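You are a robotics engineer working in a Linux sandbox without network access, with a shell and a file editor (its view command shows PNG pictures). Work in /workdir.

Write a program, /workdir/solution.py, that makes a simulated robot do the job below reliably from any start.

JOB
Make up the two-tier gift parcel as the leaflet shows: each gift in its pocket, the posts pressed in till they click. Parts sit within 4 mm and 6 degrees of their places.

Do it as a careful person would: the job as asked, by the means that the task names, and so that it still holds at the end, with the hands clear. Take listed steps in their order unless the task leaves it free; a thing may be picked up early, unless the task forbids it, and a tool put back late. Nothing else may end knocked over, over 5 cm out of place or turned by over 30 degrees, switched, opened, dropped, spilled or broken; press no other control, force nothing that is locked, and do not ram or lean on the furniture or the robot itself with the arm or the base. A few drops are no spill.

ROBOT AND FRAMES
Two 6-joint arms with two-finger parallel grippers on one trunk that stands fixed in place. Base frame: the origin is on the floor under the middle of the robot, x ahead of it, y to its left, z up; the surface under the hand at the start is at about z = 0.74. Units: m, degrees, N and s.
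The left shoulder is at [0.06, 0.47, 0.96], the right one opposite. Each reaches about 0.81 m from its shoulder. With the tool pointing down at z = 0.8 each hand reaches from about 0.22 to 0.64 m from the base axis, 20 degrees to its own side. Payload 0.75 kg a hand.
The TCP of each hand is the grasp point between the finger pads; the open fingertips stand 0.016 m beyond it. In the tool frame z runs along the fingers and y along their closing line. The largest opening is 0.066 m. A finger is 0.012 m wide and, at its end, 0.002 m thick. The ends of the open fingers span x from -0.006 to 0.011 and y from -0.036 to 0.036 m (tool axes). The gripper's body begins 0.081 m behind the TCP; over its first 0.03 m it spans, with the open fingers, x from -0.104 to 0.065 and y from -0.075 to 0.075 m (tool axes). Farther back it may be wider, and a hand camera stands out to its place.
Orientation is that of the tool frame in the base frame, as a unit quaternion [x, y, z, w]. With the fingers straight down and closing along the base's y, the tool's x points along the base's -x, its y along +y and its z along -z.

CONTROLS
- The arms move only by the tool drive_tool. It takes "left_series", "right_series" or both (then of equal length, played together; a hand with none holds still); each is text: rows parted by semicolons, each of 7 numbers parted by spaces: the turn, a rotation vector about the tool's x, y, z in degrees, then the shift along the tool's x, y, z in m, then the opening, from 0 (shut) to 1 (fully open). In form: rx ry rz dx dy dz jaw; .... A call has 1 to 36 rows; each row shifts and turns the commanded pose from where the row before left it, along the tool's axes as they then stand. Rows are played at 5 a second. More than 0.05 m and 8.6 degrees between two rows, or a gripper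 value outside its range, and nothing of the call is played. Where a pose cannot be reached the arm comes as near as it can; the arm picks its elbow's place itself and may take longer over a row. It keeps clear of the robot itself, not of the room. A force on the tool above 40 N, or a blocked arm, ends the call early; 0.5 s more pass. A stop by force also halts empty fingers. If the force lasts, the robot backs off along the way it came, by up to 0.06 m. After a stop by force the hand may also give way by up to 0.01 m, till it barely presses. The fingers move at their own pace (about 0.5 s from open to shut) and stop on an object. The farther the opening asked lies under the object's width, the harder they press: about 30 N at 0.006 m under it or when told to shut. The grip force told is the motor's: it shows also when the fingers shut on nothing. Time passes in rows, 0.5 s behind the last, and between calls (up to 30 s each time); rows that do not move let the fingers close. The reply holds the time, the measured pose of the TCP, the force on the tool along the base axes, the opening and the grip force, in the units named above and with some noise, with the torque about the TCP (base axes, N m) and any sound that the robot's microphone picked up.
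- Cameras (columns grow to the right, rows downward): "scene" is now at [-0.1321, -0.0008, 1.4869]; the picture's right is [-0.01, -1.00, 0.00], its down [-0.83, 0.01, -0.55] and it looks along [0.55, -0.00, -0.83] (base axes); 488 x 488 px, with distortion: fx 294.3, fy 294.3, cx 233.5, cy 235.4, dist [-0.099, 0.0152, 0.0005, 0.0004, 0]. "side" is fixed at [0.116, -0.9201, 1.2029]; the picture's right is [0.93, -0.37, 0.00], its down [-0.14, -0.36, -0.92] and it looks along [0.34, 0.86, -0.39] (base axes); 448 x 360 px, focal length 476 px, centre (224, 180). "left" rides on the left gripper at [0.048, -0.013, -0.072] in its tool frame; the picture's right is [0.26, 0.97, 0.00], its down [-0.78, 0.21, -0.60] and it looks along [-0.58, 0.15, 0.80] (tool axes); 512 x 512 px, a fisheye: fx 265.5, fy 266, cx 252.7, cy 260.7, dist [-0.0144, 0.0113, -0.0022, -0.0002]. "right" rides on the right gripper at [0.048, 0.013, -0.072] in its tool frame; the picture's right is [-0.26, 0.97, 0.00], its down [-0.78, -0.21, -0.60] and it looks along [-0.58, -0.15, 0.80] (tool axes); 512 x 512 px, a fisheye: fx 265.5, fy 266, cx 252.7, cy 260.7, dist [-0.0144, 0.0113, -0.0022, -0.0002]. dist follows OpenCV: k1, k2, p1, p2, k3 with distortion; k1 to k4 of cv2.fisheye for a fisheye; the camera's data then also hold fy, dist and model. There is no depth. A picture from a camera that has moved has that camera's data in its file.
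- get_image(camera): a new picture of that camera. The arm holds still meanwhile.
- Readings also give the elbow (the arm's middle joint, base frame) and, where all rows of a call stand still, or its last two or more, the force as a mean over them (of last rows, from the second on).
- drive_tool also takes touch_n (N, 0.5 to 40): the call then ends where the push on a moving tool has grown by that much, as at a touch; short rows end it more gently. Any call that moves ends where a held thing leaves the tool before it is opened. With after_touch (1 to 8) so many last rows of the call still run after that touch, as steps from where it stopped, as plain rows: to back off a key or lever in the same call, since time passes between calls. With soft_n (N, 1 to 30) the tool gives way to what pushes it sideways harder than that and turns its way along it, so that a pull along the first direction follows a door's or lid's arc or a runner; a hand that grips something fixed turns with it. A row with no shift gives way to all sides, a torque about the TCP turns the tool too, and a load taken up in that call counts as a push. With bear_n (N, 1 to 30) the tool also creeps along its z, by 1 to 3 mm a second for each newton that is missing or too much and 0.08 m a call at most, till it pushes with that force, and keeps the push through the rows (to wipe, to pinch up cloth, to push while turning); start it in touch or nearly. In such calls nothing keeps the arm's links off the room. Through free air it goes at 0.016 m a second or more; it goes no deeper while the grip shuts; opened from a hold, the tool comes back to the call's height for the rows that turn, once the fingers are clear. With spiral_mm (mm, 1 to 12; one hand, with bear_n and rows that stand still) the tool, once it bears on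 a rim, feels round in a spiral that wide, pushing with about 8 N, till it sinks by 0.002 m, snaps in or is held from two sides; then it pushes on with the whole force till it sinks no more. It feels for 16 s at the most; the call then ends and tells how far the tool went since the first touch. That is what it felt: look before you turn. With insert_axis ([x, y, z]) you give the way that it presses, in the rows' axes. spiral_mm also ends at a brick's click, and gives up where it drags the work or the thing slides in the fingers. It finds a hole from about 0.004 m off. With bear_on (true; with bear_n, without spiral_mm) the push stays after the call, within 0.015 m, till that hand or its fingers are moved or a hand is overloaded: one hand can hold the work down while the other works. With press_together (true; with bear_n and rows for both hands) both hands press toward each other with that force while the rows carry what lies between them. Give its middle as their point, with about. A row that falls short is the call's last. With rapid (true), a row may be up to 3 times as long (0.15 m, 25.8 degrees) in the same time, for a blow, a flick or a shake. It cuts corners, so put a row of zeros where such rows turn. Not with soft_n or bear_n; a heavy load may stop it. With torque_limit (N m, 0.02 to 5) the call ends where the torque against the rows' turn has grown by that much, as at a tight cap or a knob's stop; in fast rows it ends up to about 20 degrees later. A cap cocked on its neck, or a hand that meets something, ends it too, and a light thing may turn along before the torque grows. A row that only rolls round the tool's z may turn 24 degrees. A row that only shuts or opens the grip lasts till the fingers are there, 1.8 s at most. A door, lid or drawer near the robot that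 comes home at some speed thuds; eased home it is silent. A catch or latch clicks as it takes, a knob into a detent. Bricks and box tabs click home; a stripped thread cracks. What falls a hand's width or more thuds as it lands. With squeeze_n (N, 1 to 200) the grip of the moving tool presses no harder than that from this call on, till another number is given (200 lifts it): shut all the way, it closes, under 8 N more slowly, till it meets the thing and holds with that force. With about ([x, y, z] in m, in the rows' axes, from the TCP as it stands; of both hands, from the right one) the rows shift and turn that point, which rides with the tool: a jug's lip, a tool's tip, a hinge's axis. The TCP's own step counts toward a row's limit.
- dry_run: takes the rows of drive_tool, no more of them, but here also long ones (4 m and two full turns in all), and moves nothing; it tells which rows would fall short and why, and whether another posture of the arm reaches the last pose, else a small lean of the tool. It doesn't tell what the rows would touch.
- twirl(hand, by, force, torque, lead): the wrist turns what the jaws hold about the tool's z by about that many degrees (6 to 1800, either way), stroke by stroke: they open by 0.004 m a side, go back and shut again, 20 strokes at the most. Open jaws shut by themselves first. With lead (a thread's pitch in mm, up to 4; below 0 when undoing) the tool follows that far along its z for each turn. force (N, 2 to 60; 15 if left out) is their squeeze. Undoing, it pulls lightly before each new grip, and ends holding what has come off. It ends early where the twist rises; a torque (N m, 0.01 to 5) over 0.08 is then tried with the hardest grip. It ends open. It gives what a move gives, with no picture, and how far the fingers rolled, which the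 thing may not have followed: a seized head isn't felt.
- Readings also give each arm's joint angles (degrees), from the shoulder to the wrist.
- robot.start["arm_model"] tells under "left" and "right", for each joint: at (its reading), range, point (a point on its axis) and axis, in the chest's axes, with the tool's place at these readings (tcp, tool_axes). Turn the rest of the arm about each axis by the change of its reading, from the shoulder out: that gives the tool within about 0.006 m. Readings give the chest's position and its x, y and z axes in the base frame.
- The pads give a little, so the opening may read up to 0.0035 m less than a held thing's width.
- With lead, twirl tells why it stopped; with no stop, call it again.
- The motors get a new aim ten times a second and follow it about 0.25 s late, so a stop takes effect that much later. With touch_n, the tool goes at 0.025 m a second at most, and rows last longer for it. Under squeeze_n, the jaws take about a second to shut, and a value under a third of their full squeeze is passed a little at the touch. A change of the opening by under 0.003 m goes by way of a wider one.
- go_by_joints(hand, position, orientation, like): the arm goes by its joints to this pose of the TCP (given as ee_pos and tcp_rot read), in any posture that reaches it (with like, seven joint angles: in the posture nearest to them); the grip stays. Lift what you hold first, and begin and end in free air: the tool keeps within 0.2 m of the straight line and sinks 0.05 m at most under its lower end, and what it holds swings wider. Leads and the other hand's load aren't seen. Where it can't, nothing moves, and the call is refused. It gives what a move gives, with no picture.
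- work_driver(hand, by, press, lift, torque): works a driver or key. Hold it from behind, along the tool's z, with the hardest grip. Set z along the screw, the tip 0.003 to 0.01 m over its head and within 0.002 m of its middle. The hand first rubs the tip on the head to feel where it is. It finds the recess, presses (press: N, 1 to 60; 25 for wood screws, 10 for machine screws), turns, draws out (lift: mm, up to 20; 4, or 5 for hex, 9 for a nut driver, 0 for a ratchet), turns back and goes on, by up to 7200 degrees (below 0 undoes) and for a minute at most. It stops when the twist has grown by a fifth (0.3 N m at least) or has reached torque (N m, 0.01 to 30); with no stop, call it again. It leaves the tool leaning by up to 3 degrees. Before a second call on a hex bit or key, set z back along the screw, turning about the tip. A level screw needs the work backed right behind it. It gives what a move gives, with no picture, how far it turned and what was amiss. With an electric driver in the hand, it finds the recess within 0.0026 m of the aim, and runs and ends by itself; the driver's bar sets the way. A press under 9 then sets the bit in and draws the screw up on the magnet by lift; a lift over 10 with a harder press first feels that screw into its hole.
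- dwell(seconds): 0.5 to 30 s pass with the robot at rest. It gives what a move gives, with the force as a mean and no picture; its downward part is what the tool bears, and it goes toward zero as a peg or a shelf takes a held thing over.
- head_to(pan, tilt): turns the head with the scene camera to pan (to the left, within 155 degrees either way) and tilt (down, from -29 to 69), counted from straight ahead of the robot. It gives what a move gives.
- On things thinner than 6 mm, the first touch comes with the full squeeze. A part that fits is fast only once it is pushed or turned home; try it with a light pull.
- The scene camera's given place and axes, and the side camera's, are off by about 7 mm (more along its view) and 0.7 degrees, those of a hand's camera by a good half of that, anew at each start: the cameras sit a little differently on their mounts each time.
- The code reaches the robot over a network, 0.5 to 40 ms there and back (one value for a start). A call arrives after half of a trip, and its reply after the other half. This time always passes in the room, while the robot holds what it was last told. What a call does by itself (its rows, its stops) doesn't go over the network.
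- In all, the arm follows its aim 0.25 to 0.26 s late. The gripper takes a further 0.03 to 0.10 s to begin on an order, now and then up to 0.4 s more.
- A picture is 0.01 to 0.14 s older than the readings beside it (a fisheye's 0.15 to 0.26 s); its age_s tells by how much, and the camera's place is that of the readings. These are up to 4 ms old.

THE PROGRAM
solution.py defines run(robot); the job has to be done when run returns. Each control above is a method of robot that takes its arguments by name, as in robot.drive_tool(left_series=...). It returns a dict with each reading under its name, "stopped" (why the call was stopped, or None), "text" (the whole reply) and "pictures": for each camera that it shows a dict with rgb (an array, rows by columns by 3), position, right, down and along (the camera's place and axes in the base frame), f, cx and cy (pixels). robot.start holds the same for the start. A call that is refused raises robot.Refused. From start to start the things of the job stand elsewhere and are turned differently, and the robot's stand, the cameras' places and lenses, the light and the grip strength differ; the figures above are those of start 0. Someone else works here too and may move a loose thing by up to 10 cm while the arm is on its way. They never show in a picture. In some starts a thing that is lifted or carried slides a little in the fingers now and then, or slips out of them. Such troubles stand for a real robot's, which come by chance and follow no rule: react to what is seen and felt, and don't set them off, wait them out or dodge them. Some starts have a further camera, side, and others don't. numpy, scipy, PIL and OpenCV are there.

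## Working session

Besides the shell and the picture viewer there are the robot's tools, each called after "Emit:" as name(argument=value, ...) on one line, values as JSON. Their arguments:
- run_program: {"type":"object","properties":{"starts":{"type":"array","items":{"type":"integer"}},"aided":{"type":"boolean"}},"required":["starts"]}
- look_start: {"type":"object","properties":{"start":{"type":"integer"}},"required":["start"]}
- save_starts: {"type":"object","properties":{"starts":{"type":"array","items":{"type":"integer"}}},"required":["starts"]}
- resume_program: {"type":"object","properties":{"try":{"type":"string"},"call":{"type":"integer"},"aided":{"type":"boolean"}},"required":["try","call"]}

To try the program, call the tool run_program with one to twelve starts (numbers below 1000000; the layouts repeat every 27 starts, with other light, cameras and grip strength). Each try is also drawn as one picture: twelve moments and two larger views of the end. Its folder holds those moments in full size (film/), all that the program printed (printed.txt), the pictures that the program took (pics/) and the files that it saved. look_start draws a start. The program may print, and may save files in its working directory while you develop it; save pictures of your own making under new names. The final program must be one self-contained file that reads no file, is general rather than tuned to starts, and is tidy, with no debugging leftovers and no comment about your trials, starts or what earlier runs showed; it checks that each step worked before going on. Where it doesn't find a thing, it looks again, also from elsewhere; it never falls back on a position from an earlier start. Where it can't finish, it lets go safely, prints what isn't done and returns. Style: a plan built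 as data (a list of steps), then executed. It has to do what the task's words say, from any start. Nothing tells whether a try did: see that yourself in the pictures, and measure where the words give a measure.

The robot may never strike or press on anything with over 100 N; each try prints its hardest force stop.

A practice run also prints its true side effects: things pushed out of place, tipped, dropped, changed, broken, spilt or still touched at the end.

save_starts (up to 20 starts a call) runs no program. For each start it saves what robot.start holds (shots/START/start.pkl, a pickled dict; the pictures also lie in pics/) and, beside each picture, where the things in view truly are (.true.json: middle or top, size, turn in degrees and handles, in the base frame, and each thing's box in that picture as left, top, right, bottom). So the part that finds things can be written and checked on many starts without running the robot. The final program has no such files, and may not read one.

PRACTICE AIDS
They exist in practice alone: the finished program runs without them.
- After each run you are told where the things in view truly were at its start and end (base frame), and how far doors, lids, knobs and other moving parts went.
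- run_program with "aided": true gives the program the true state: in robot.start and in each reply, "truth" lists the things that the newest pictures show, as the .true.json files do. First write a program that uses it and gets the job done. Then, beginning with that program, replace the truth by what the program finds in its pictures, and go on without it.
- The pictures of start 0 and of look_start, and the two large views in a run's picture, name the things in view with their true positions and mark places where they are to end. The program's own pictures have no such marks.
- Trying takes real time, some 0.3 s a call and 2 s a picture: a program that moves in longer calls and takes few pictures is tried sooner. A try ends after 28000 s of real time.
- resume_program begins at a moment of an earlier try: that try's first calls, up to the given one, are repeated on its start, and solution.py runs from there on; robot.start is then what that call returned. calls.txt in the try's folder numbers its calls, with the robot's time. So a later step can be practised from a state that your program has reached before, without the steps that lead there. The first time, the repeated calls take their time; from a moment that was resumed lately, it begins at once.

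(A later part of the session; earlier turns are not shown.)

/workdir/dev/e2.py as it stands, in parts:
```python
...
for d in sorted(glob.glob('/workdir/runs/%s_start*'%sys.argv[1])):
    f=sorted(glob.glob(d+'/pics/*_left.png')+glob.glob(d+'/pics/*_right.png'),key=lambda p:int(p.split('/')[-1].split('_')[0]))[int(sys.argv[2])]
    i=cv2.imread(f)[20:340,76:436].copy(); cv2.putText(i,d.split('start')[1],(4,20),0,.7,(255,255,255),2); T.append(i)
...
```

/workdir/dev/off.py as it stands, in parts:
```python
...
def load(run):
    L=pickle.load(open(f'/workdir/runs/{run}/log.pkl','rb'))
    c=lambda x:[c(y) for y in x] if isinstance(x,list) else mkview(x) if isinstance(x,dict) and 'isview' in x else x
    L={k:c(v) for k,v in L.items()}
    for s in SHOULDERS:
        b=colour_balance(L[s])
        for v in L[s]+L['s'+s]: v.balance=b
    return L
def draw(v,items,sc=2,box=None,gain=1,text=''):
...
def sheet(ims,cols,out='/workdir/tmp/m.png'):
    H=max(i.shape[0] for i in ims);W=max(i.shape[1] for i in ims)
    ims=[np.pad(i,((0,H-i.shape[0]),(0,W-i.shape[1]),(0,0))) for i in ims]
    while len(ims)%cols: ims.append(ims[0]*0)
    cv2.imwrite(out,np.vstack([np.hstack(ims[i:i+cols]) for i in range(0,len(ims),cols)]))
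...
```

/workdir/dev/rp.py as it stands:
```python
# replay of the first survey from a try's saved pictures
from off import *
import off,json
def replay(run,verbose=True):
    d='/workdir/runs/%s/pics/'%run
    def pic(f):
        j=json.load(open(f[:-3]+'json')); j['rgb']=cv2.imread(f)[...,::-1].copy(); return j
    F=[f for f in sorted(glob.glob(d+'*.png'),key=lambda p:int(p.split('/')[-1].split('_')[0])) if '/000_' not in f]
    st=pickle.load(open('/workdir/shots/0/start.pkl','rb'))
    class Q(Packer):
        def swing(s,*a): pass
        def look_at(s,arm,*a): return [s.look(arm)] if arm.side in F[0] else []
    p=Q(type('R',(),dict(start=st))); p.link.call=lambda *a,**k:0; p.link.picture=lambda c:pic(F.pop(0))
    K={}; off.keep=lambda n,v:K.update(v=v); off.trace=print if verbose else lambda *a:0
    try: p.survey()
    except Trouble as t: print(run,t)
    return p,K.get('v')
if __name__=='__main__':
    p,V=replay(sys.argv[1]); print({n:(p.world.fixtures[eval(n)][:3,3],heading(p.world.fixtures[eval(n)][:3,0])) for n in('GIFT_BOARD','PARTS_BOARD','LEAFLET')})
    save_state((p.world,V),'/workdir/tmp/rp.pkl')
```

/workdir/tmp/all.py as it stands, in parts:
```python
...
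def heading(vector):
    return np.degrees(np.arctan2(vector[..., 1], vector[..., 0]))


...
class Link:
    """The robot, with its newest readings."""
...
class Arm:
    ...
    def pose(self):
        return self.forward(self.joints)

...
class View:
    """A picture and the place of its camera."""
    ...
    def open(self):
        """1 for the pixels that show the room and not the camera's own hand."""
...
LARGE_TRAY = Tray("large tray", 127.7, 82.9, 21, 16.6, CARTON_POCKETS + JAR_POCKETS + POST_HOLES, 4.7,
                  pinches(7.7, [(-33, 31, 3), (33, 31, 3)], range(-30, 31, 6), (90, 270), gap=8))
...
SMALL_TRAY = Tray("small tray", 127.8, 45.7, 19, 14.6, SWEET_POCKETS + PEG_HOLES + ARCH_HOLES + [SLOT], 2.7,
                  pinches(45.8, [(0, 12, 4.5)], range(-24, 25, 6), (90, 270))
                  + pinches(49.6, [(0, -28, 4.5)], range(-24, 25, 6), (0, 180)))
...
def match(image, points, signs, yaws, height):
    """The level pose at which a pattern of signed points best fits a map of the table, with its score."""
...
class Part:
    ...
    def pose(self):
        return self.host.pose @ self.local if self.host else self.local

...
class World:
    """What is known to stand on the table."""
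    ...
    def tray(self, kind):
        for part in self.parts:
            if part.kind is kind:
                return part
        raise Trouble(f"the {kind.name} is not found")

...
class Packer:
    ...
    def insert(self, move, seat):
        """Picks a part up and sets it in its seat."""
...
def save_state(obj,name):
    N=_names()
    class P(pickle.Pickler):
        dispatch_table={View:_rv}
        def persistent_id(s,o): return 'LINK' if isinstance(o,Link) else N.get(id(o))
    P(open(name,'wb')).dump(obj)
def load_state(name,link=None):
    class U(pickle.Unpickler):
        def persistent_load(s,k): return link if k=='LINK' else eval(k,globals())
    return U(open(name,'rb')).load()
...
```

View /workdir/runs/052_start244/film.png

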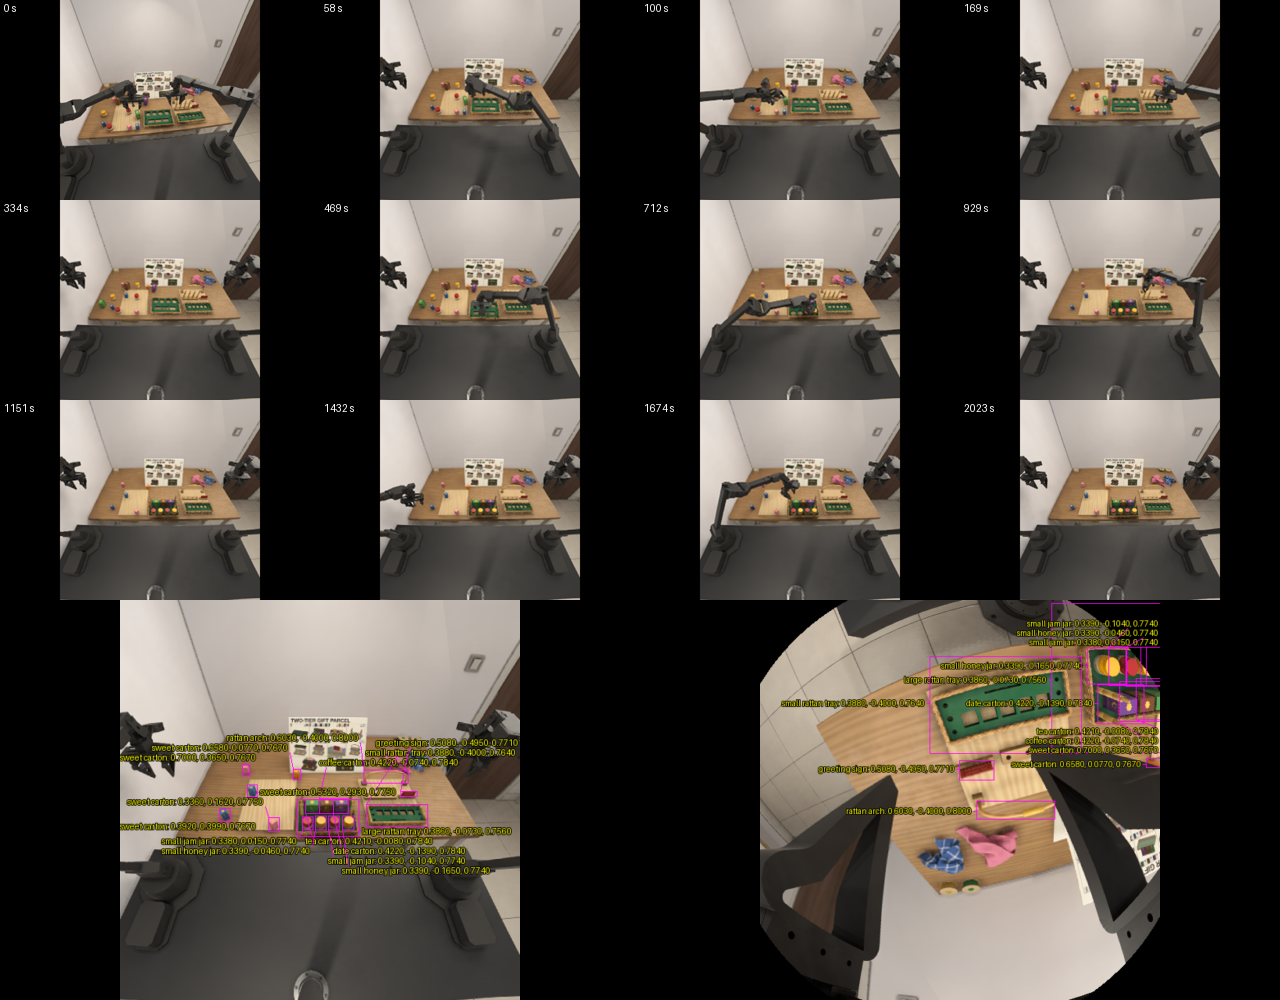

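```bash
cd /workdir/dev; (python3 rp.py 052_start268 | cut -c1-200 > /tmp/r268.txt; cp /workdir/tmp/rp.pkl /workdir/tmp/rp268.pkl) & sleep 15; python3 rp.py 052_start244 | cut -c1-200; wait; head -14 /tmp/r268.txt; cat src/g_finding.py
```

```text
  calibrated 14 rms 0.79 [-0.3   0.23  0.03  0.42 -0.2   1.44] [-0.4   0.39  0.3   1.72  2.11 -2.27]
  refit large tray 6 0.65 [-0.1 -0.2 -0.2  0.  -0.   0. ]  
  refit small tray 6 0.13 [-14.1  -3.8  -0.1  -0.1   0.    0. ] loose unsettled
  contents []
  refit small tray 4 0.22 [-1.6 -2.4 -0.1 -0.1 -0.   0.1]  
  find tea carton 0.79 [452.76  94.29 783.91] lean 0 +
  find sign 0.71 [ 503.27 -494.16  769.6 ] lean 2 +
  find post 0.71 [ 503.91 -284.12  800.24] lean 0 +
  find pink sweet carton 0.70 [333.55 163.92 773.86] lean 0 +
  find date carton 0.68 [629.86  11.   776.18] lean 0 +
  find post 0.68 [ 503.92 -329.17  800.85] lean 0 +
  find orange sweet carton 0.63 [655.47  77.63 765.77] lean 1 +
  find post 0.62 [ 503.21 -374.21  801.18] lean 1 +
  find post 0.59 [ 502.48 -419.08  801.21] lean 0 +
  find blue sweet carton 0.58 [390.12 400.95 765.1 ] lean 1 +
  find blue sweet carton 0.56 [332.51  95.94 773.69] lean 0 +
  find honey jar 0.56 [511.46 427.2  766.7 ] lean 0 +
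  find honey jar 0.54 [686.12 197.68 767.1 ] lean 1 +
  find jam jar 0.52 [348.25 333.33 775.46] lean 2 +
  find arch 0.46 [ 599.03 -399.34  843.68] lean 1 +
  find jam jar 0.39 [510.7  183.34 774.99] lean 0 
  find pink sweet carton 0.35 [697.22 365.08 764.72] lean 1 
  find pink sweet carton 0.28 [697.21 365.28 764.93] lean 2 
  find coffee carton 0.28 [658.84 307.15 780.84] lean 11 
  find coffee carton 0.27 [658.63 307.34 781.79] lean 2 
  find coffee carton 0.21 [666.04 317.05 766.22] lean 91 
  find coffee carton 0.17 [676.68 328.16 761.76] lean 90 
  find pink sweet carton 0.14 [697.86 365.89 765.52] lean 7 
  find jam jar 0.12 [ 501.   -493.33  766.79] lean 90 
  find jam jar 0.11 [ 503.57 -493.64  770.26] lean 77 
  find coffee carton 0.05 [ 483.65 -494.6   786.76] lean 130 
  find coffee carton 0.04 [ 517.88 -496.88  771.36] lean 103 
  find jam jar 0.03 [705.9  366.65 776.02] lean 180 
  find jam jar 0.51 [510.52 183.36 775.19] lean 1 +
  find pink sweet carton 0.36 [697.19 365.08 764.72] lean 0 
  find pink sweet carton 0.28 [697.25 365.27 764.96] lean 2 
  find coffee carton 0.28 [658.83 307.15 780.75] lean 11 
  find coffee carton 0.28 [658.82 307.16 780.78] lean 11 
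  find pink sweet carton 0.20 [697.33 365.13 764.73] lean 1 
  find coffee carton 0.19 [661.15 309.63 769.32] lean 90 
  find coffee carton 0.18 [665.14 313.07 778.24] lean 1 
  find coffee carton 0.17 [677.01 328.62 763.88] lean 94 
  find pink sweet carton 0.04 [326.05 173.84 814.73] lean 90 
  find coffee carton 0.04 [ 485.59 -493.61  783.87] lean 131 
  find pink sweet carton 0.64 [698.01 365.33 763.82] lean 0 +
  find coffee carton 0.49 [658.87 307.52 780.13] lean 11 +
{'GIFT_BOARD': (array([0.48, 0.21, 0.75]), np.float64(0.0)), 'PARTS_BOARD': (array([ 0.48, -0.4 ,  0.75]), np.float64(0.0)), 'LEAFLET': (array([ 0.69, -0.1 ,  0.74]), np.float64(1.125))}
  calibrated 18 rms 0.69 [ 0.3  -0.39 -0.15 -2.48 -1.47  3.88] [ 0.04 -0.13  0.13 -2.03 -0.16  1.44]
  refit large tray 6 0.82 [ 0.1 -0.1 -0.4 -0.  -0.  -0. ]  
  refit small tray 6 0.81 [ 0.1 -0.  -0.3  0.1  0.1 -0. ]  
  find tea carton 0.88 [542.14  95.6  784.61] lean 0 +
  find orange sweet carton 0.77 [562.34 366.26 766.  ] lean 1 +
  find pink sweet carton 0.76 [421.28 153.52 774.02] lean 0 +
  find post 0.75 [ 457.88 -380.82  800.78] lean 0 +
  find post 0.74 [ 458.16 -335.97  799.29] lean 0 +
  find post 0.72 [ 457.97 -426.14  799.75] lean 0 +
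  find sign 0.70 [ 456.52 -501.    769.43] lean 0 +
  find post 0.70 [ 458.35 -291.26  799.93] lean 0 +
  find blue sweet carton 0.69 [282.88  46.87 765.65] lean 0 +
  find date carton 0.65 [639.1  393.25 776.95] lean 0 +
  find honey jar 0.57 [579.46 191.33 775.32] lean 0 +

# ---------------------------------------------------------------- finding things

MAP_PITCH = 3 * MM
MAP_XS, MAP_YS = np.arange(0.1, 0.92, MAP_PITCH), np.arange(-0.75, 0.75, MAP_PITCH)
BOARD = 8 * MM
GIFT_BOARD = Solid(block((-160, 160), (-130, 130), (-8, 0)), pitch=0.1)
PARTS_BOARD = Solid(block((-160, 160), (-140, 140), (-8, 0)), pitch=0.1)
HOLDERS = Solid(block((9, 42), (-38, 133), (0, 14)), block((15, 36), (-138, -52), (0, 10)),
                block((107, 134), (98, 126), (0, 17)), block((107, 134), (-126, -98), (0, 17)), pitch=0.1)
HOLDER_PLACES = {POST: block([25], (-22, 24, 70, 116), [0]),
                 SIGN: block([25], [-95], [0]),
                 ARCH: block([120], [0], [0])}
LEAFLET = Solid(np.vstack([block((2, 265), (-213, 213), [0]), block([120], (-213, 213), [275])]), pitch=0.1)
WALLS = Solid(*(block((-600, 600), (700 * side, 1000 * side), (0, 900)) for side in (-1, 1)), pitch=0.5)
TRUNK = Solid(block((0, 175), (-640, 640), (0, 855)), pitch=0.5)


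def match(image, points, signs, yaws, height):
    """The level pose at which a pattern of signed points best fits a map of the table, with its score."""
    half, best = int(norm(points).max() / MAP_PITCH) + 1, (-np.inf, None)
    image = np.float32(image).reshape(len(MAP_XS), len(MAP_YS))
    for yaw in yaws:
        template = np.zeros((2 * half + 1,) * 2, np.float32)
        cells = np.round(carry(turn("z", yaw), points)[:, :2].T / MAP_PITCH).astype(int) + half
        np.add.at(template, tuple(cells), signs)
        _, score, _, (j, i) = cv2.minMaxLoc(cv2.filter2D(image, -1, template, borderType=cv2.BORDER_CONSTANT))
        best = max(best, (score / abs(signs).sum(), shift(MAP_XS[i], MAP_YS[j], height) @ turn("z", yaw)), key=first)
    return best


def match_rectangle(image, xs, ys, yaws, height, band=9):
    """The pose of a rectangle that is high in the map just inside its outline, and low just outside."""
    points = grid(*(np.arange(low - band + 0.5, high + band) for low, high in (xs, ys)), [0])
    inside = np.min([points[:, 0] - xs[0], xs[1] - points[:, 0], points[:, 1] - ys[0], ys[1] - points[:, 1]], axis=0)
    return match(image, points[inside < band] * MM, np.sign(inside[inside < band]), yaws, height)[1]


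def mosaic(views, height):
    """The colours of a level plane: the median over the views that show it from near."""
    points = grid(MAP_XS, MAP_YS, [height])
    colours, counts = np.full((len(views), len(points), 3), 255, np.uint8), 0
    for layer, view in zip(colours, views):
        pixels = view.project(points)
        seen = (sample(view.open, pixels) > 0) & (norm(points - view.eye) < 0.55)
        layer[seen], counts = sample(view.rgb, pixels[seen]), counts + seen
    median = np.sort(colours, axis=0)[counts // 2, np.arange(len(points))] * (counts > 0)[:, None]
    return np.float32(median).reshape(len(MAP_XS), len(MAP_YS), 3)


def find_fixtures(views):
    """The poses of the things that the arms must keep clear of, and that of the table's near edge."""
    colours = mosaic(views, TABLE + BOARD)
    wood, paleness = likeness(colours, "wood"), np.log(colours[..., 1:].mean(-1) + 5)
    around = cv2.GaussianBlur(paleness * wood, (0, 0), 6) / (cv2.GaussianBlur(wood, (0, 0), 6) + 1e-6)
    relief, yaws = np.clip(paleness - around, -0.12, 0.12) * wood, np.arange(-12, 12.1, 0.75)
    gift_board = match_rectangle(relief * (MAP_YS > -0.05), (-160, 160), (-130, 130), yaws, TABLE + BOARD)
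    parts_board = match_rectangle(relief * (MAP_YS < 0.0), (-160, 160), (-140, 140), yaws, TABLE + BOARD)
    colours = mosaic(views, TABLE)
    tint, seen = (1 - colours.min(-1) / (colours.max(-1) + 1)) * likeness(colours, "wood"), colours.any(-1)
    bare = np.clip(5 * tint / np.median(tint[tint > 0.1]) - 3.2, -1, 1) * seen
    x, y, _ = (gift_board + parts_board)[:3, 3] / 2
    behind = np.outer(MAP_XS > x + 0.172, abs(MAP_YS - y) < 0.32)
    leaflet = match_rectangle(np.where(behind, -bare, -1), (0, 400), (-210, 210), 1.5 * yaws, TABLE, band=21)
    before = (abs(MAP_XS - x + 0.23) < 0.07)[:, None]
    edge = match_rectangle(bare * before, (0, 400), (-450, 450), yaws[12:-12], TABLE, band=15)
    return {GIFT_BOARD: gift_board, PARTS_BOARD: parts_board, HOLDERS: parts_board, LEAFLET: leaflet,
            WALLS: shift(x, y, TABLE), TRUNK: np.eye(4)}, edge


def match_tray(views, tray, height, yaws, bodies):
    """The level pose at which a tray best explains the green in the views, with its score."""
    points = grid(MAP_XS, MAP_YS, [height])
    seen = np.array([view.sees(points, [*bodies, *view.own_hand()]) for view in views])
    votes = np.array([2 * greenness(sample(view.rgb, view.project(points))) - 1 for view in views])
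    votes = (votes * seen).sum(0) / np.maximum(seen.sum(0), 1)
    return match(votes, *tray.pattern(FROM_ABOVE, MAP_PITCH / 2), yaws, height)


def spot_tray(view, tray, height, bodies):
    """The rough pose of a tray in a view of the whole table."""
    score, pose = match_tray([view], tray, height, range(0, 360, 4), bodies)
    if score < 0.3:
        raise Trouble(f"the {tray.name} is not in sight")
    fits = [fit(tray, pose @ turn("z", flip), [view], spread(8, 8, 5, 0.7, 0.7, 4), (3, 2, 2)) for flip in (0, 180)]
    pose = level(max(fits, key=lambda found: found.matched).pose)
    return shift(z=height - pose[2, 3]) @ pose


def sight_tray(view, tray, pose):
    """Fits a tray in a view whose camera may point some degrees off."""
    points, signs = tray.pattern(carry(inverse(pose), view.eye), 6 * MM)
    seen = view.sees(carry(pose, points), view.own_hand())
    green = cv2.GaussianBlur(2 * greenness(view.rgb.astype(np.float32)) - 1, (0, 0), 3)
    swing = grid(np.arange(-10.5, 10.6, 1.5), np.arange(-10.5, 10.6, 1.5), (-4, 0, 4)).T
    poses = view.pose @ turn("x", swing[0]) @ turn("y", swing[1]) @ turn("z", swing[2]) @ inverse(view.pose) @ pose
    scores = sample(green, view.project(carry(poses, points[seen]))) @ signs[seen]
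    return fit(tray, poses[scores.argmax()], [view], spread(30, 30, 30, 8, 8, 8), (8, 6, 4, 2, 2))


def in_sight(view, kind, pose, bodies):
    """The share of a part that a view can show."""
    return view.sees(carry(pose, kind.skin[:20]), [*bodies, *view.own_hand()]).mean()


def best_views(views, kind, pose, bodies, count=6):
    """The views that show most of a part, and show it largest."""
    worth = [in_sight(view, kind, pose, bodies) ** 2 / max(norm(view.eye - pose[:3, 3]), 0.2) for view in views]
    return [views[index] for index in np.argsort(worth)[::-1][:count] if worth[index] >= 0.3 * max(worth)]


def votes_for(kind, rest, ground, views):
    """For each place on a map of the ground, how well the views agree on a patch of the part's paint above it."""
    middle = kind.resting(rest, (0, 0, 0))[2, 3]
    span = 0.3 * np.ptp(carry(rest, kind.pieces[0] if kind is ARCH else kind.corners)[:, 2])
    points = ground + grid([0], [0], [middle - span, middle, middle + span])[:, None, None]
    shown, total = 0, 3.0
    for view in views:
        pixels = view.project(points)
        weights = sample(view.open, pixels) / np.maximum(norm(points - view.eye), 0.25) ** 2
        shown = shown + sample(view.painted(kind.paints[0], bool(kind.seal)), pixels) / 255 * weights
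        total = total + weights
    votes = (shown / total).mean(0)
    size = np.median(np.ptp(kind.pieces[0], axis=0)) / (ground[1, 0, 0] - ground[0, 0, 0])
    return cv2.GaussianBlur(votes, (0, 0), 0.25 * size) - cv2.GaussianBlur(votes, (0, 0), size + 1)


def turn_seal_up(kind, pose, views, bodies):
    """Turns the pose end over end if the gold seal shows at its foot, or is missing at its top."""
    evidence = 3 * pose[2, 2]
    for view, end in itertools.product(views, (1, -1)):
        points = carry(pose, block((-4, 0, 4), (-4, 0, 4), [end * kind.seal / MM]))
        sight = view.eye - points.mean(0)
        facing = end * unit(sight) @ pose[:3, 2]
        if facing > 0.2 and view.sees(points, [*bodies, *view.own_hand()]).all():
            gold = likeness(sample(view.rgb, view.project(points)), "gold", view.balance).mean()
            evidence += end * np.clip(6 * gold - 0.5, -1, 1) * facing / norm(sight)
    return pose if evidence >= 0 else pose @ turn("y", 180)


def plausibility(kind, pose):
    """Less than 1 for a part that leans, or that lies on a narrow side."""
    flat = kind.flat_side(pose)
    return (1.0 if flat @ pose[2, :3] > 0.997 else 0.8) * (0.8 if kind.turns == 2 and flat[0] else 1.0)


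def refine(kind, pose, views, bodies, doubt=spread(8, 8, 4, 8, 8, 15), reaches=(7, 5, 3, 2, 2), needs=8, **options):
    """Fits a part from a rough pose; gives how sure the find is, which needs some edge points, and the pose."""
    found = fit(kind, pose, views, doubt, reaches, bodies, **options)
    refine.note = fit.note  #D
    check = fit(kind, found.pose, found.views, doubt * 1e-3, (5,), bodies)
    filling = max(kind.filling(found.pose, found.views, bodies), 0)
    return check.quality * filling * (check.matched >= needs), found.pose


def track(kind, pose, views, bodies, doubts, lead=1.15, floor=0.0, **options):
    """Fits a part with the least of several doubts, unless a larger one leads clearly and keeps it above a floor."""
    best = refine(kind, pose, views, bodies, doubts[0], **options)
    track.loose = 0  #D
    for rank, doubt in enumerate(doubts[1:], 1):
        found = refine(kind, pose, views, bodies, doubt, (18, 14, 10, 7, 4, 3, 2), 60, **options)
        if found[0] > lead ** rank * best[0] + 0.03 and carry(found[1], kind.corners)[:, 2].min() > floor:
            best = found
            track.loose = rank  #D
    return best


def find_in_hand(kind, pose, tool, views, bodies):
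    """Seeks a held part that has slid or swung far between the fingers; gives how sure the find is, and the pose."""
    x, z, swing = grid(np.arange(-24, 25, 6) * MM, np.arange(-18, 31, 6) * MM, range(-80, 81, 10)).T
    poses = tool @ turn("y", swing) @ shift(x, 0, z) @ inverse(tool) @ pose
    rough = poses[kind.filling(poses, views).argmax()]
    return refine(kind, rough, views, bodies, spread(5, 1, 5, 2, 8, 2), needs=40, axes=tool)


def climb(kind, pose, views, tip):
    """Shifts and tips a resting part till it best fills its paint; gives the filling and the pose."""
    ground = carry(pose, kind.corners)[:, 2].min()
    for scale in (1, 1, 0.7, 0.5, 0.3) if tip else (0.8, 0.4):
        x, y, rx, ry, rz = (scale * np.r_[np.zeros((1, 5)), np.random.randn(90, 5)] * [4 * MM, 4 * MM, tip, tip, 8]).T
        changes = shift(x, y) @ turn("x", rx) @ turn("y", ry) @ turn("z", rz)
        poses = shift(*pose[:3, 3]) @ changes @ shift(*-pose[:3, 3]) @ pose
        poses[:, 2, 3] += ground - carry(poses, kind.corners)[..., 2].min(1)
        scores = kind.filling(poses, views)
        pose = poses[scores.argmax()]
    return scores.max(), pose


def examine(kind, place, views, bodies):
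    """How sure it is that a part rests about the given place, and its pose there."""
    views = best_views(views, kind, kind.resting(UPRIGHT, place), bodies)
    steps = np.linspace(-0.5, 0.5, 7) * min(norm(kind.corners[:, :2]).max() + 0.008, 0.05)
    x, y, yaw = grid(steps, steps, np.arange(0, 360, 15)).T
    guesses = []
    for rest in kind.rests + [LEANING] * (kind in GIFTS):
        if abs(rest[2, 2]) > 0.9:
            chosen = yaw < 360 / (kind.turns or 360)
        else:
            chosen = yaw < (180 if kind.seal and rest is not LEANING else 360)
        poses = shift(*place) @ shift(x[chosen], y[chosen]) @ turn("z", yaw[chosen]) @ kind.resting(rest, (0, 0, 0))
        scores = kind.filling(poses, views)
        guesses += [(*climb(kind, poses[scores.argmax()], views, tip), tip) for tip in (0, 7)
                    if scores.max() > 0.15 and (tip or rest is not LEANING)]
    floor = max([0.3] + [score - 0.15 for score, _, _ in guesses])
    finds = [refine(kind, pose, views, bodies, spread(8, 8, 4, tip + 1, tip + 1, 15))
             for score, pose, tip in guesses if score > floor]
    finds = [(sureness * plausibility(kind, pose), pose) for sureness, pose in finds]
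    sureness, pose = max(finds, key=first, default=(0.0, None))
    return sureness, turn_seal_up(kind, pose, views, bodies) if kind.seal and sureness else pose


# ---------------------------------------------------------------- calibration

BLIND_HEIGHT, BLIND_REACH = 0.93, (0.68, 0.585)      # where the hands keep till they know what stands on the table


def calibration_postures(arm, target, count):
    """Postures in which the fingers point at the target, as unlike each other as can be."""
    distance, tilt, sway, roll = grid((0.18, 0.23, 0.28, 0.33), range(0, 61, 15), (-25, 0, 25), range(-60, 61, 30)).T
    poses = (shift(*target) @ turn("z", heading(target - arm.shoulder)) @ turn("y", 180 - tilt)
             @ turn("x", sway) @ turn("z", roll) @ shift(z=-distance))
    hand = carry(poses, np.r_[HAND_BODY.corners, np.zeros((1, 3))])
    safe = (hand[..., 2].min(1) > BLIND_HEIGHT) & (abs(hand[..., :2]) < BLIND_REACH).all((1, 2))
    joints = arm.solve(poses[arm.reaches(poses) & safe])
    scaled = joints / (joints.std(0) + 3)
    chosen = [norm(scaled - scaled.mean(0)).argmin()]
    while len(chosen) < min(count, len(joints)):
        chosen.append(norm(scaled[:, None] - scaled[chosen]).min(1).argmax())
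    return joints[chosen]


def colour_balance(views):
    """The gains at which a camera shows the table top in its usual colour."""
    pixels = np.vstack([view.rgb[::6, ::6].reshape(-1, 3) for view in views])
    pixels = pixels[likeness(pixels, "wood") > 0.5]
    darker = pixels[np.argsort(pixels[:, 1])[len(pixels) // 5:len(pixels) // 2]]
    return np.array([154, 122, 88]) / np.median(darker, axis=0)


def calibrate_mount(arm, views):
    """Finds the camera's place on the hand from the edges of the fingertips."""
    steady = copy.copy(views[0])
    steady.rgb = np.mean([view.rgb for view in views], axis=0).astype(np.float32)
    steady.pose, steady.tool = arm.told_mount, None
    tips = FingerTips(np.mean([view.width for view in views]))
    fits = [fit(tips, shift(*start), [steady], spread(8, 8, 12, 0.5, 0.5, 0.5), (14, 9, 5, 3, 2))
            for start in grid((-9, -3, 3, 9), (-9, -3, 3, 9), (-8, 0, 8)) * MM]
    found = max(fits, key=lambda each: each.matched)
    if found.matched < 0.85 * found.expected:
        raise Trouble(f"the {arm.side} camera does not show its fingertips clearly")
    arm.mount = inverse(found.pose) @ arm.told_mount


def calibrate_arms(arms, sightings, poses):
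    """Finds the arms' errors, and where the trays stand, from sightings (arm, view, tray, fit)."""
    trays, data = list(poses), []
    for arm, view, tray, found in sightings:
        scatter = inverse(found.information) + np.diag(spread(0.3, 0.3, 0.3, 0.06, 0.06, 0.06) ** 2)
        data.append((arms.index(arm), view.joints, trays.index(tray), arm.mount @ inverse(view.pose) @ found.pose,
                     np.linalg.cholesky(inverse(scatter)).T))
    which, joints, where, seen, weights = map(np.array, zip(*data))

    def adopt(values):
        for arm, (base, offsets, flange) in zip(arms, values[:36].reshape(2, 3, 6)):
            arm.base = arm.told_base @ twist(base * spread(4, 3, 1.5, 0.25, 0.4, 0))
            arm.offsets = offsets * [0.5, 0.5, 0.5, 2.5, 2.5, 2.5]
            arm.flange = twist(flange * spread(1, 1, 1, 0.15, 0.15, 0))
        return np.array([poses[tray] @ twist(change * spread(20, 20, 0.5 if tray is LARGE_TRAY else 3, 0, 0, 3))
                         for tray, change in zip(trays, values[36:].reshape(-1, 6))])

    def misfit(values):
        true = adopt(values)[where]
        found = np.array([arm.forward(joints) for arm in arms])[which, np.arange(len(which))] @ seen
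        errors = np.c_[found[:, :3, 3] - true[:, :3, 3], untwist(found @ inverse(true))[:, 3:]]
        return np.r_[(weights @ errors[..., None]).ravel(), values]

    values = least_squares(misfit, np.zeros(36 + 6 * len(trays))).x
    values = least_squares(misfit, values, loss="soft_l1", f_scale=2.0).x
    trace('  calibrated',len(sightings),'rms %.2f'%np.sqrt((misfit(values)**2).mean()),*[a.offsets for a in arms])  #D
    return zip(trays, adopt(values))
```

```bash
cd /workdir/dev; cat src/e_vision.py; cat h.py
```

```text
# ---------------------------------------------------------------- pictures

GAMMA = 2.2
ERRING_ALIKE = 12       # so many neighbouring edge points share their error
VIEW_DOUBT = spread(2.5, 2.5, 1.5, 0.4, 0.4, 0.5)


def across(profiles):
    """The change of light over two pixels along profiles sampled every half pixel, in grey levels."""
    light = profiles ** GAMMA
    return (light[:, 4:] - light[:, :-4]) / (GAMMA * (profiles.mean(1, keepdims=True) + 10) ** (GAMMA - 1))


def greenness(rgb):
    red, green, blue = np.moveaxis(rgb, -1, 0)
    return np.clip(((green - red) / (green + 10) - 0.1) / 0.12, 0, 1) * (green > blue)


def sample(image, pixels):
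    flat = pixels.reshape(-1, 2).astype(np.float32)
    padded = np.pad(flat, ((0, 1024 - len(flat) % 1024), (0, 0))).reshape(-1, 1024, 2)
    values = cv2.remap(image, padded, None, cv2.INTER_LINEAR).reshape(-1, *image.shape[2:])
    return values[:len(flat)].reshape(pixels.shape[:-1] + image.shape[2:]).astype(np.float32)


class View:
    """A picture and the place of its camera."""

    def __init__(self, picture, arm=None):
        light = cv2.GaussianBlur(picture["rgb"].astype(np.float32) ** GAMMA, (0, 0), 0.6)
        self.rgb = np.round(light ** (1 / GAMMA)).astype(np.uint8)
        self.focal = np.array([picture["f"], picture.get("fy", picture["f"])])
        self.centre = np.array([picture["cx"], picture["cy"]])
        self.bend = picture.get("dist", np.zeros(4))
        self.fisheye = picture.get("model") == "fisheye"
        self.pose, self.tool, self.balance = camera_pose(picture), None, 1.0
        if arm:
            self.joints, self.width = arm.told_joints(self.pose @ inverse(arm.told_mount)), arm.width
            self.attach(arm)
        self.maps = {}

    def open(self):
        """1 for the pixels that show the room and not the camera's own hand."""
        mask = np.uint8(self.frames(np.dstack(np.indices(self.rgb.shape[:2])[::-1])))
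        for solid, pose in self.own_hand()[1:]:
            for index in range(len(solid.pieces)):
                pixels = self.project(carry(pose, solid.points[solid.piece == index]))
                cv2.fillConvexPoly(mask, cv2.convexHull(np.int32(pixels)), 0)
        return cv2.erode(mask, np.ones((7, 7)))

    def painted(self, paint, printed=False):
        """From 0 to 255, how much each pixel looks like the paint, or like print on it."""
        if (paint, printed) not in self.maps:
            like = np.uint8(likeness(self.rgb, paint, self.balance) * 255)
            if printed:
                like = cv2.morphologyEx(like, cv2.MORPH_OPEN, np.ones((3, 3)))
                like = cv2.morphologyEx(like, cv2.MORPH_CLOSE, cv2.getStructuringElement(cv2.MORPH_ELLIPSE, (19, 19)))
            self.maps[paint, printed] = like
        return self.maps[paint, printed]

    def attach(self, arm):
        """Places the camera by the arm's calibration."""
        self.tool = arm.forward(self.joints)
        self.pose, self.balance = self.tool @ arm.mount, arm.balance

    def moved(self, change):
        view = copy.copy(self)
        view.tool, view.pose = change @ self.tool, change @ self.pose
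        return view

    @property
    def eye(self):
        return self.pose[:3, 3]

    def project(self, points):
        local = (points - self.eye) @ self.pose[:3, :3]
        aside = np.hypot(local[..., 0], local[..., 1]) + 1e-12
        angle = np.arctan2(aside, local[..., 2])
        radius = np.minimum(angle, 1.6) if self.fisheye else np.tan(np.minimum(angle, 1.0))
        terms = self.bend[3::-1] if self.fisheye else self.bend[1::-1]
        radius = radius * np.polyval([*terms, 1.0], radius ** 2)
        return local[..., :2] * (radius / aside)[..., None] * self.focal + self.centre

    def frames(self, pixels):
        inside = ((pixels > 3) & (pixels < np.array(self.rgb.shape[1::-1]) - 4)).all(-1)
        return inside & (norm((pixels - self.centre) / self.focal) < 1.04) if self.fisheye else inside

    def own_hand(self):
        """The pieces of the hand that carries the camera, with their poses."""
        return [] if self.tool is None else [(RAIL, self.tool), *fingers_at(self.tool, self.width)]

    def sees(self, points, bodies):
        seen = self.frames(self.project(points))
        seen[seen] = ~hidden(self.eye, points[seen], bodies)
        return seen


@dataclass
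class Fit:
    pose: np.ndarray
    information: np.ndarray     # about a twist at the pose's origin, along the axes that the fit was given
    matched: int                # edge points that lie where the pose puts them
    expected: int               # edge points in sight
    views: list                 # as placed by the landmarks

    @property
    def quality(self):
        return self.matched / (self.expected + 10)


def find_edges(view, shape, pose, reach, bodies):
    """Seeks the shape's outline near where the pose puts it: model points, pixels, normals and weights."""
    points, tangents, outward, kinds = shape.outline(carry(inverse(pose), view.eye))
    seen = view.sees(carry(pose, points), bodies)
    points, tangents, outward, kinds = points[seen], tangents[seen], outward[seen], kinds[seen]
    nearby = np.array([points, points + 1e-4 * tangents, points + 1e-4 * outward])
    pixels, along, out = view.project(carry(pose, nearby))
    normals = unit((along - pixels)[:, ::-1] * [-1, 1])
    normals *= np.sign(((out - pixels) * normals).sum(1))[:, None]
    steps = np.arange(-reach - 3, reach + 3.1, 0.5)
    strength, trust = shape.contrast(view, sample(view.rgb, pixels[:, None] + normals[:, None] * steps[:, None]), kinds)
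    before, middle, after, steps = strength[:, 3:-5], strength[:, 4:-4], strength[:, 5:-3], steps[6:-6]
    merit = (middle >= before) * (middle >= after) * (middle > 6) * np.sqrt(abs(middle)) * trust[:, 4:-4]
    best = np.arange(len(points)), (merit * np.exp(-0.3 * (steps / reach) ** 2)).argmax(1)
    curve = np.minimum(before[best] - 2 * middle[best] + after[best], -1e-6)
    away = steps[best[1]] + 0.25 * (before[best] - after[best]) / curve
    weights = np.clip(merit[best] / 4, 0, 1)
    return points, pixels + normals * np.where(weights > 0, away, 0)[:, None], normals, weights


def linearise(view, shape, pose, frame, reach, bodies):
    """For each edge point in sight: its weight, its miss in pixels, and how a twist in the frame moves it."""
    others = [body for body in bodies if body[0] is not shape or norm((body[1] - pose)[:3, 3]) > 0.025]
    points, found, normals, weights = find_edges(view, shape, pose, reach, others)
    places = carry(pose, points)
    moved = (view.project(places + np.r_[np.zeros((1, 3)), frame[:3, :3].T * 1e-5][:, None]) * normals).sum(-1)
    slope = (moved[1:] - moved[0]).T / 1e-5
    levers = (places - frame[:3, 3]) @ frame[:3, :3]
    return weights, (found * normals).sum(1) - moved[0], np.c_[slope, np.cross(levers, slope)]


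def fit(shape, guess, views, doubt, reaches=(7, 4, 2, 2), bodies=(), axes=np.eye(4), landmarks=()):
    """Fits a pose to the edges in the views. The guess is off by about `doubt` along the given axes.

    Further unknowns are by how many pixels light and blur swell the outline and, where there are
    landmarks (shapes at known poses), how far each view is off.
    """
    frame = axes.copy()
    frame[:3, 3] = guess[:3, 3]
    firmness = ERRING_ALIKE / np.r_[doubt, shape.SWELL, np.tile(VIEW_DOUBT, len(views) if landmarks else 0)] ** 2
    change, pose, drifts = np.zeros(len(firmness)), guess, [np.eye(4)] * len(views)
    for reach in reaches:
        rows = []
        for (index, view), (each, place) in itertools.product(enumerate(views), [(shape, pose), *landmarks]):
            screens = [*bodies, *view.own_hand()]
            weights, misses, slope = linearise(view, each, drifts[index] @ place, frame, reach, screens)
            slopes = np.zeros((len(slope), len(change)))
            slopes[:, :7] = np.c_[slope, np.ones(len(slope))] * (place is pose)
            if landmarks:
                slopes[:, 7 + 6 * index:13 + 6 * index] = slope
            rows.append((weights, misses, slopes))
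        (weights, misses, slopes), step = map(np.concatenate, zip(*rows)), np.zeros(len(change))
        for scale in reach / np.array([1.5, 2, 3, 4, 4, 4]):
            left = misses - slopes @ step
            weighted = slopes.T * weights / (0.25 + 0.25 * (left / scale) ** 2)
            information = weighted @ slopes
            step = np.linalg.solve(information + np.diag(firmness), weighted @ misses - change * firmness)
        change = change + step
        pose = frame @ twist(change[:6]) @ inverse(frame) @ guess
        drifts = [frame @ twist(drift) @ inverse(frame) for drift in change[7:].reshape(-1, 6)] or drifts
    own = slopes[:, 6] > 0
    fit.note = (int(((weights > 0.25) & (abs(left) < 1.2) & ~own).sum()), int((~own).sum()), *(change[7:].reshape(-1,6)[:,:3]*1e3).round(1))  #D
    return Fit(pose, information[:6, :6], int(((weights > 0.25) & (abs(left) < 1.2) & own).sum()), int(own.sum()),
               [view.moved(inverse(drift)) for view, drift in zip(views, drifts)] if landmarks else views)

import pickle,sys,time,os
def _names():
    N={id(v):k for k,v in globals().items() if isinstance(v,(type,Solid)) and getattr(v,'__module__',None)==__name__ or k in('UPRIGHT','ON_FACE','ON_SIDE')}
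    N.update({id(s):'SEATS[%d]'%i for i,s in enumerate(globals().get('SEATS',[]))}); return N
def save_state(obj,name):
    N=_names()
    class P(pickle.Pickler):
        dispatch_table={View:_rv}
        def persistent_id(s,o): return 'LINK' if isinstance(o,Link) else N.get(id(o))
    P(open(name,'wb')).dump(obj)
def load_state(name,link=None):
    class U(pickle.Unpickler):
        def persistent_load(s,k): return link if k=='LINK' else eval(k,globals())
    return U(open(name,'rb')).load()
def quiet():
    sys.stdout=open('out.txt','w',buffering=1); np.set_printoptions(precision=1,suppress=True,linewidth=200)
def six(T): return untwist(T)*[1000,1000,1000,57.3,57.3,57.3]
def off(A,B): return np.r_[(A[:3,3]-B[:3,3])*1e3,six(A@inverse(B))[3:]].round(1)
def trace(*a): print(*a)
def shot(*a): pass
import copyreg
def _rv(s): return copyreg.__newobj__,(View,),{k:({} if k=="maps" else v) for k,v in s.__dict__.items() if k!="open"}
def keep(*a): pass
def checkpoint(*a): pass
def trace_move(m,tag):
    T=[m.part.pose@m.grasp.pose,m.way[-1]@m.grasp.pose]
    trace(' %s %s %s cost %.1f w%.0f'%(tag.upper(),m.part.kind.name,m.arm.side,m.cost,m.grasp.width*1e3),*['(%.0f %.0f l%.0f y%.0f) tilt %.0f'%(*(P[:2,3]*1e3),lean(P),heading(P[:3,0]),180-lean(t)) for P,t in zip((m.part.pose,m.way[-1]),T)],[b.kind.name for b in m.blockers] or '')
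```

```bash
cd /workdir/dev; ls ../runs/052_start268/pics | grep png | tr '\n' ' ' | sed 's/_left.png/L/g; s/_right.png/R/g' | cut -c400-; cat > /tmp/t5.py <<'E'
import sys; sys.path.insert(0,'/workdir/dev')
from rp import *
O=sys.modules['off']; O.World.seek=lambda *a:[]; O.World.lacking=lambda s:[]
for r in '244','268':
    p,V=replay('052_start'+r,False); p.__class__=Packer; save_state(p,'/workdir/tmp/p%s.pkl'%r)
    for q in p.world.parts: print(r,q.kind.name,q.pose[:3,3]*1e3,heading(q.pose[:3,0]))
E
python3 /tmp/t5.py
```

```text
L 405R 421R 424R 431R 434L 436L 437R 461R 464R 472R 475L 477L 478R 501R 505R 507R 510L 512L 515R 523L 525L 527L 529L 531L 533L 535L 538L 541R 543R 545R 547R 549R 551R 555L 557L 560R 562R 565L 568L 571R 578L 580L 582L 584L 586L 588L 591L 593L 596R 598R 600R 602R 604R 606R 610L 612L 615R 617R 620L 622L 626R 633R 636L 638L 639R 660R 663L 673L 676R 678R 679L 696L 700L 707L 723L 725L 732L 752L 754L 761L 773L 775L 784L 788R 790R 791L 810L 813L 820L 839L 842R 850R 853L 855L 856R 872R 875R 878R 881L 883L 886R 893R 896L 898L 899R 916R 920R 922R 925L 927L 
244 large tray [417.57 -93.84 761.07] 88.36409777978504
244 small tray [ 386.45 -398.42  766.87] 91.28447586522073
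268 large tray [ 427.32 -109.56  760.9 ] 14.52373069610969
268 small tray [ 337.54 -404.82  766.99] -90.49980541725274
```

```bash
cd /workdir/dev; cat > /tmp/t6.py <<'E'
import sys,json; sys.path.insert(0,'/workdir/dev')
from off import *
def view(p,r,n):
    f=glob.glob('/workdir/runs/052_start%s/pics/%03d_*.png'%(r,n))[0]; j=json.load(open(f[:-3]+'json')); j['rgb']=cv2.imread(f)[...,::-1].copy()
    return View(j,None if 'scene' in f else p.arms['right' in f])
L=Link(type('R',(),dict(start=pickle.load(open('/workdir/shots/0/start.pkl','rb')))))
if __name__=='__main__':
  ims=[]
  for r,n,k in ('244',7,SMALL_TRAY),('244',166,LARGE_TRAY),('244',627,SMALL_TRAY),('268',515,SMALL_TRAY),('268',571,SMALL_TRAY),('268',626,SMALL_TRAY):
    p=load_state('/workdir/tmp/p%s.pkl'%r,L); v=view(p,r,n); t=p.world.tray(k)
    ims.append(draw(v,[(k,t.pose)],1,text='%s %d'%(r,n)) if n>7 else draw(v,[],4,(280,220,408,320)))
  sheet(ims,3)
E
python3 /tmp/t6.py
```

```text
(no output)
```

View /workdir/tmp/m.png

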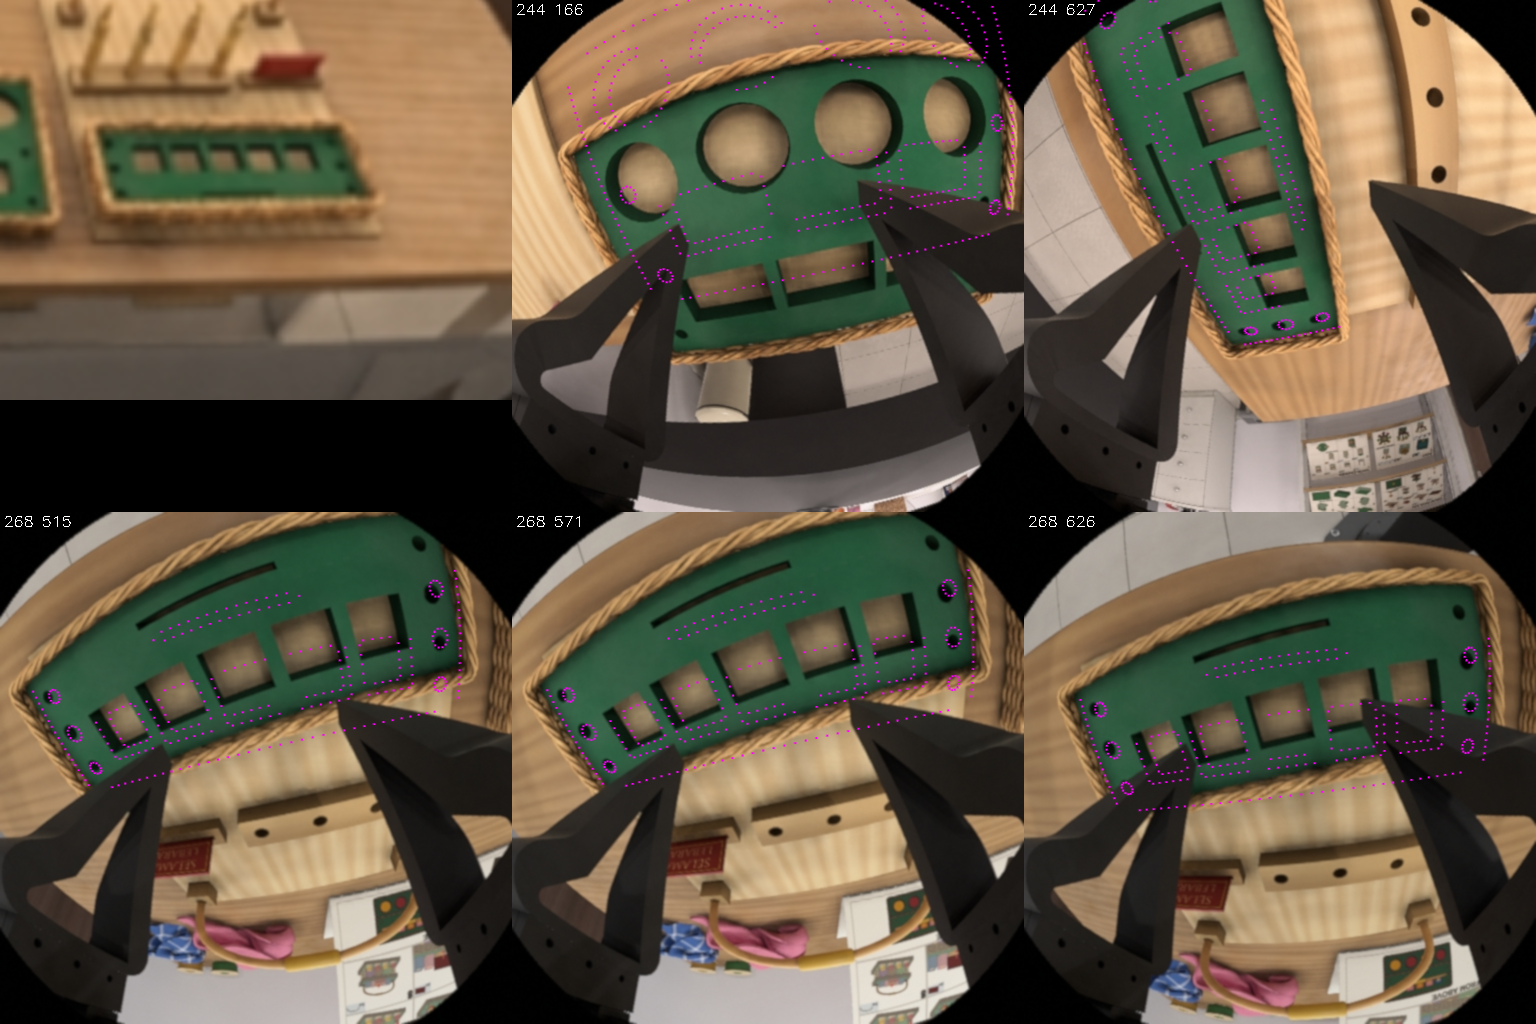

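```bash
cd /workdir/dev; cat > /tmp/t7.py <<'E'
import glob,re,collections,numpy as np
D=collections.defaultdict(list)
for f in glob.glob('/workdir/runs/04[27]_*/out.txt')+glob.glob('/workdir/runs/051_*/out.txt'):
    nl=ns=0
    for l in open(f):
        if 'LANDED' in l:
            if 'sweet' in l or 'sign' in l or 'arch' in l: ns+=1
            else: nl+=1
        m=re.match(r'  refit (\w+) tray (\d+) ([\d.]+)',l)
        if m:
            n=nl if m[1]=='large' else ns
            D[m[1],'one' if m[2]=='1' else 'many','empty' if n==0 else 'some' if n<5 else 'full'].append(float(m[3]))
for k in sorted(D): v=np.sort(D[k]); print(k,len(v),v[:8],np.percentile(v,[10,50,90]).round(2))
E
python3 /tmp/t7.py; grep -h calibrated /workdir/runs/04[27]_*/out.txt /workdir/runs/051_*/out.txt | awk '{print $2}' | sort | uniq -c
```

```text
('large', 'many', 'empty') 45 [0.03 0.59 0.71 0.75 0.79 0.8  0.8  0.8 ] [0.79 0.83 0.85]
('large', 'many', 'full') 232 [0. 0. 0. 0. 0. 0. 0. 0.] [0.   0.48 0.72]
('large', 'many', 'some') 45 [0.39 0.47 0.63 0.63 0.64 0.66 0.71 0.71] [0.65 0.78 0.86]
('large', 'one', 'empty') 110 [0.   0.02 0.39 0.45 0.47 0.49 0.51 0.58] [0.63 0.84 0.88]
('large', 'one', 'full') 286 [0. 0. 0. 0. 0. 0. 0. 0.] [0.   0.43 0.7 ]
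('large', 'one', 'some') 146 [0.43 0.48 0.51 0.51 0.61 0.64 0.66 0.66] [0.69 0.79 0.84]
('small', 'many', 'empty') 55 [0.03 0.38 0.49 0.58 0.6  0.65 0.67 0.68] [0.66 0.8  0.84]
('small', 'many', 'full') 161 [0.   0.11 0.11 0.14 0.15 0.16 0.17 0.18] [0.27 0.43 0.58]
('small', 'many', 'some') 32 [0.06 0.46 0.48 0.54 0.54 0.56 0.56 0.58] [0.54 0.66 0.74]
('small', 'one', 'empty') 79 [0.   0.   0.   0.   0.   0.04 0.27 0.32] [0.34 0.8  0.86]
('small', 'one', 'full') 89 [0. 0. 0. 0. 0. 0. 0. 0.] [0.   0.28 0.6 ]
('small', 'one', 'some') 139 [0.   0.   0.   0.16 0.19 0.24 0.24 0.31] [0.39 0.6  0.71]
     36 18
```

```bash
cd /workdir/dev; grep -h -A1 -E '^ (FILL|SITE) (small|large) tray' ../runs/04[27]_*/out.txt ../runs/051_*/out.txt | grep 'refit .* tray' | awk '{print $2,$5}' | sort | awk '{a[$1]=a[$1]" "$2} END{for(k in a) print k,a[k]}' | cut -c1-120; grep -h -A1 -E '^ (FILL|ASIDE) ' ../runs/04[27]_*/out.txt ../runs/051_*/out.txt | grep 'refit' | grep -v tray | sed -E 's/  refit (.*) 1 ([0-9.]+) .*/\2 \1/' | sort | head -40 | tr '\n' ';'; grep -n "refit" src/*.py | grep -v '#D'; ls ../runs/052_start253/pics | grep png | tr '\n' ' ' | sed 's/_left.png/L/g; s/_right.png/R/g' | cut -c750-
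```

```text
small  0.04 0.78 0.78 0.80 0.83 0.83 0.83 0.83 0.83 0.83 0.83 0.84 0.84 0.84 0.84 0.85 0.85 0.85 0.85 0.85 0.85 0.85 0.8
large  0.02 0.80 0.83 0.83 0.83 0.83 0.83 0.84 0.84 0.85 0.85 0.85 0.85 0.85 0.85 0.85 0.86 0.86 0.86 0.86 0.86 0.86 0.8
0.00 blue sweet carton;0.00 blue sweet carton;0.00 jam jar;0.00 orange sweet carton;0.00 orange sweet carton;0.00 pink sweet carton;0.00 tea carton;0.16 blue sweet carton;0.20 blue sweet carton;0.20 coffee carton;0.22 post;0.23 honey jar;0.23 jam jar;0.23 jam jar;0.24 honey jar;0.24 jam jar;0.24 jam jar;0.25 blue sweet carton;0.25 honey jar;0.25 honey jar;0.25 honey jar;0.25 jam jar;0.25 jam jar;0.26 coffee carton;0.26 honey jar;0.26 honey jar;0.26 honey jar;0.26 jam jar;0.26 jam jar;0.27 honey jar;0.27 honey jar;0.27 honey jar;0.27 honey jar;0.27 jam jar;0.27 post;0.28 jam jar;0.28 jam jar;0.28 jam jar;0.28 jam jar;0.28 jam jar;src/h_world.py:157:    def refit(self, part, views, screens=()):
src/h_world.py:213:        if not self.refit(part, views):
src/j_packer.py:183:            if not world.refit(tray, views) and not world.shows_contents(tray, views):
src/j_packer.py:210:            if self.world.refit(tray, closer):
src/j_packer.py:219:            self.world.refit(parts[0].host, views)
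src/j_packer.py:255:        if not world.refit(part, [self.look(arm)]):
src/j_packer.py:311:        if not self.world.refit(move.part, [self.look(move.arm)]):
src/j_packer.py:336:        seen = [self.check_grip(arm, views), self.world.refit(tray, views)]
src/j_packer.py:340:            if not (self.world.refit(tray, views) or seen[1] or self.world.shows_contents(tray, views)):
src/j_packer.py:411:            if not self.world.refit(tray, [self.look(arm)]):
L 830L 833R 836R 838R 840R 842R 844R 847L 849L 852R 854R 858L 860L 867L 869L 871L 873L 875L 877L 879L 881L 884R 886R 888R 890R 893R 895R 898L 900L 903R 910R 914L 916L 917R 934R 937R 939R 942L 944L 946L 953L 956R 958R 959L 980L 983R 985R 988L 990L 
```

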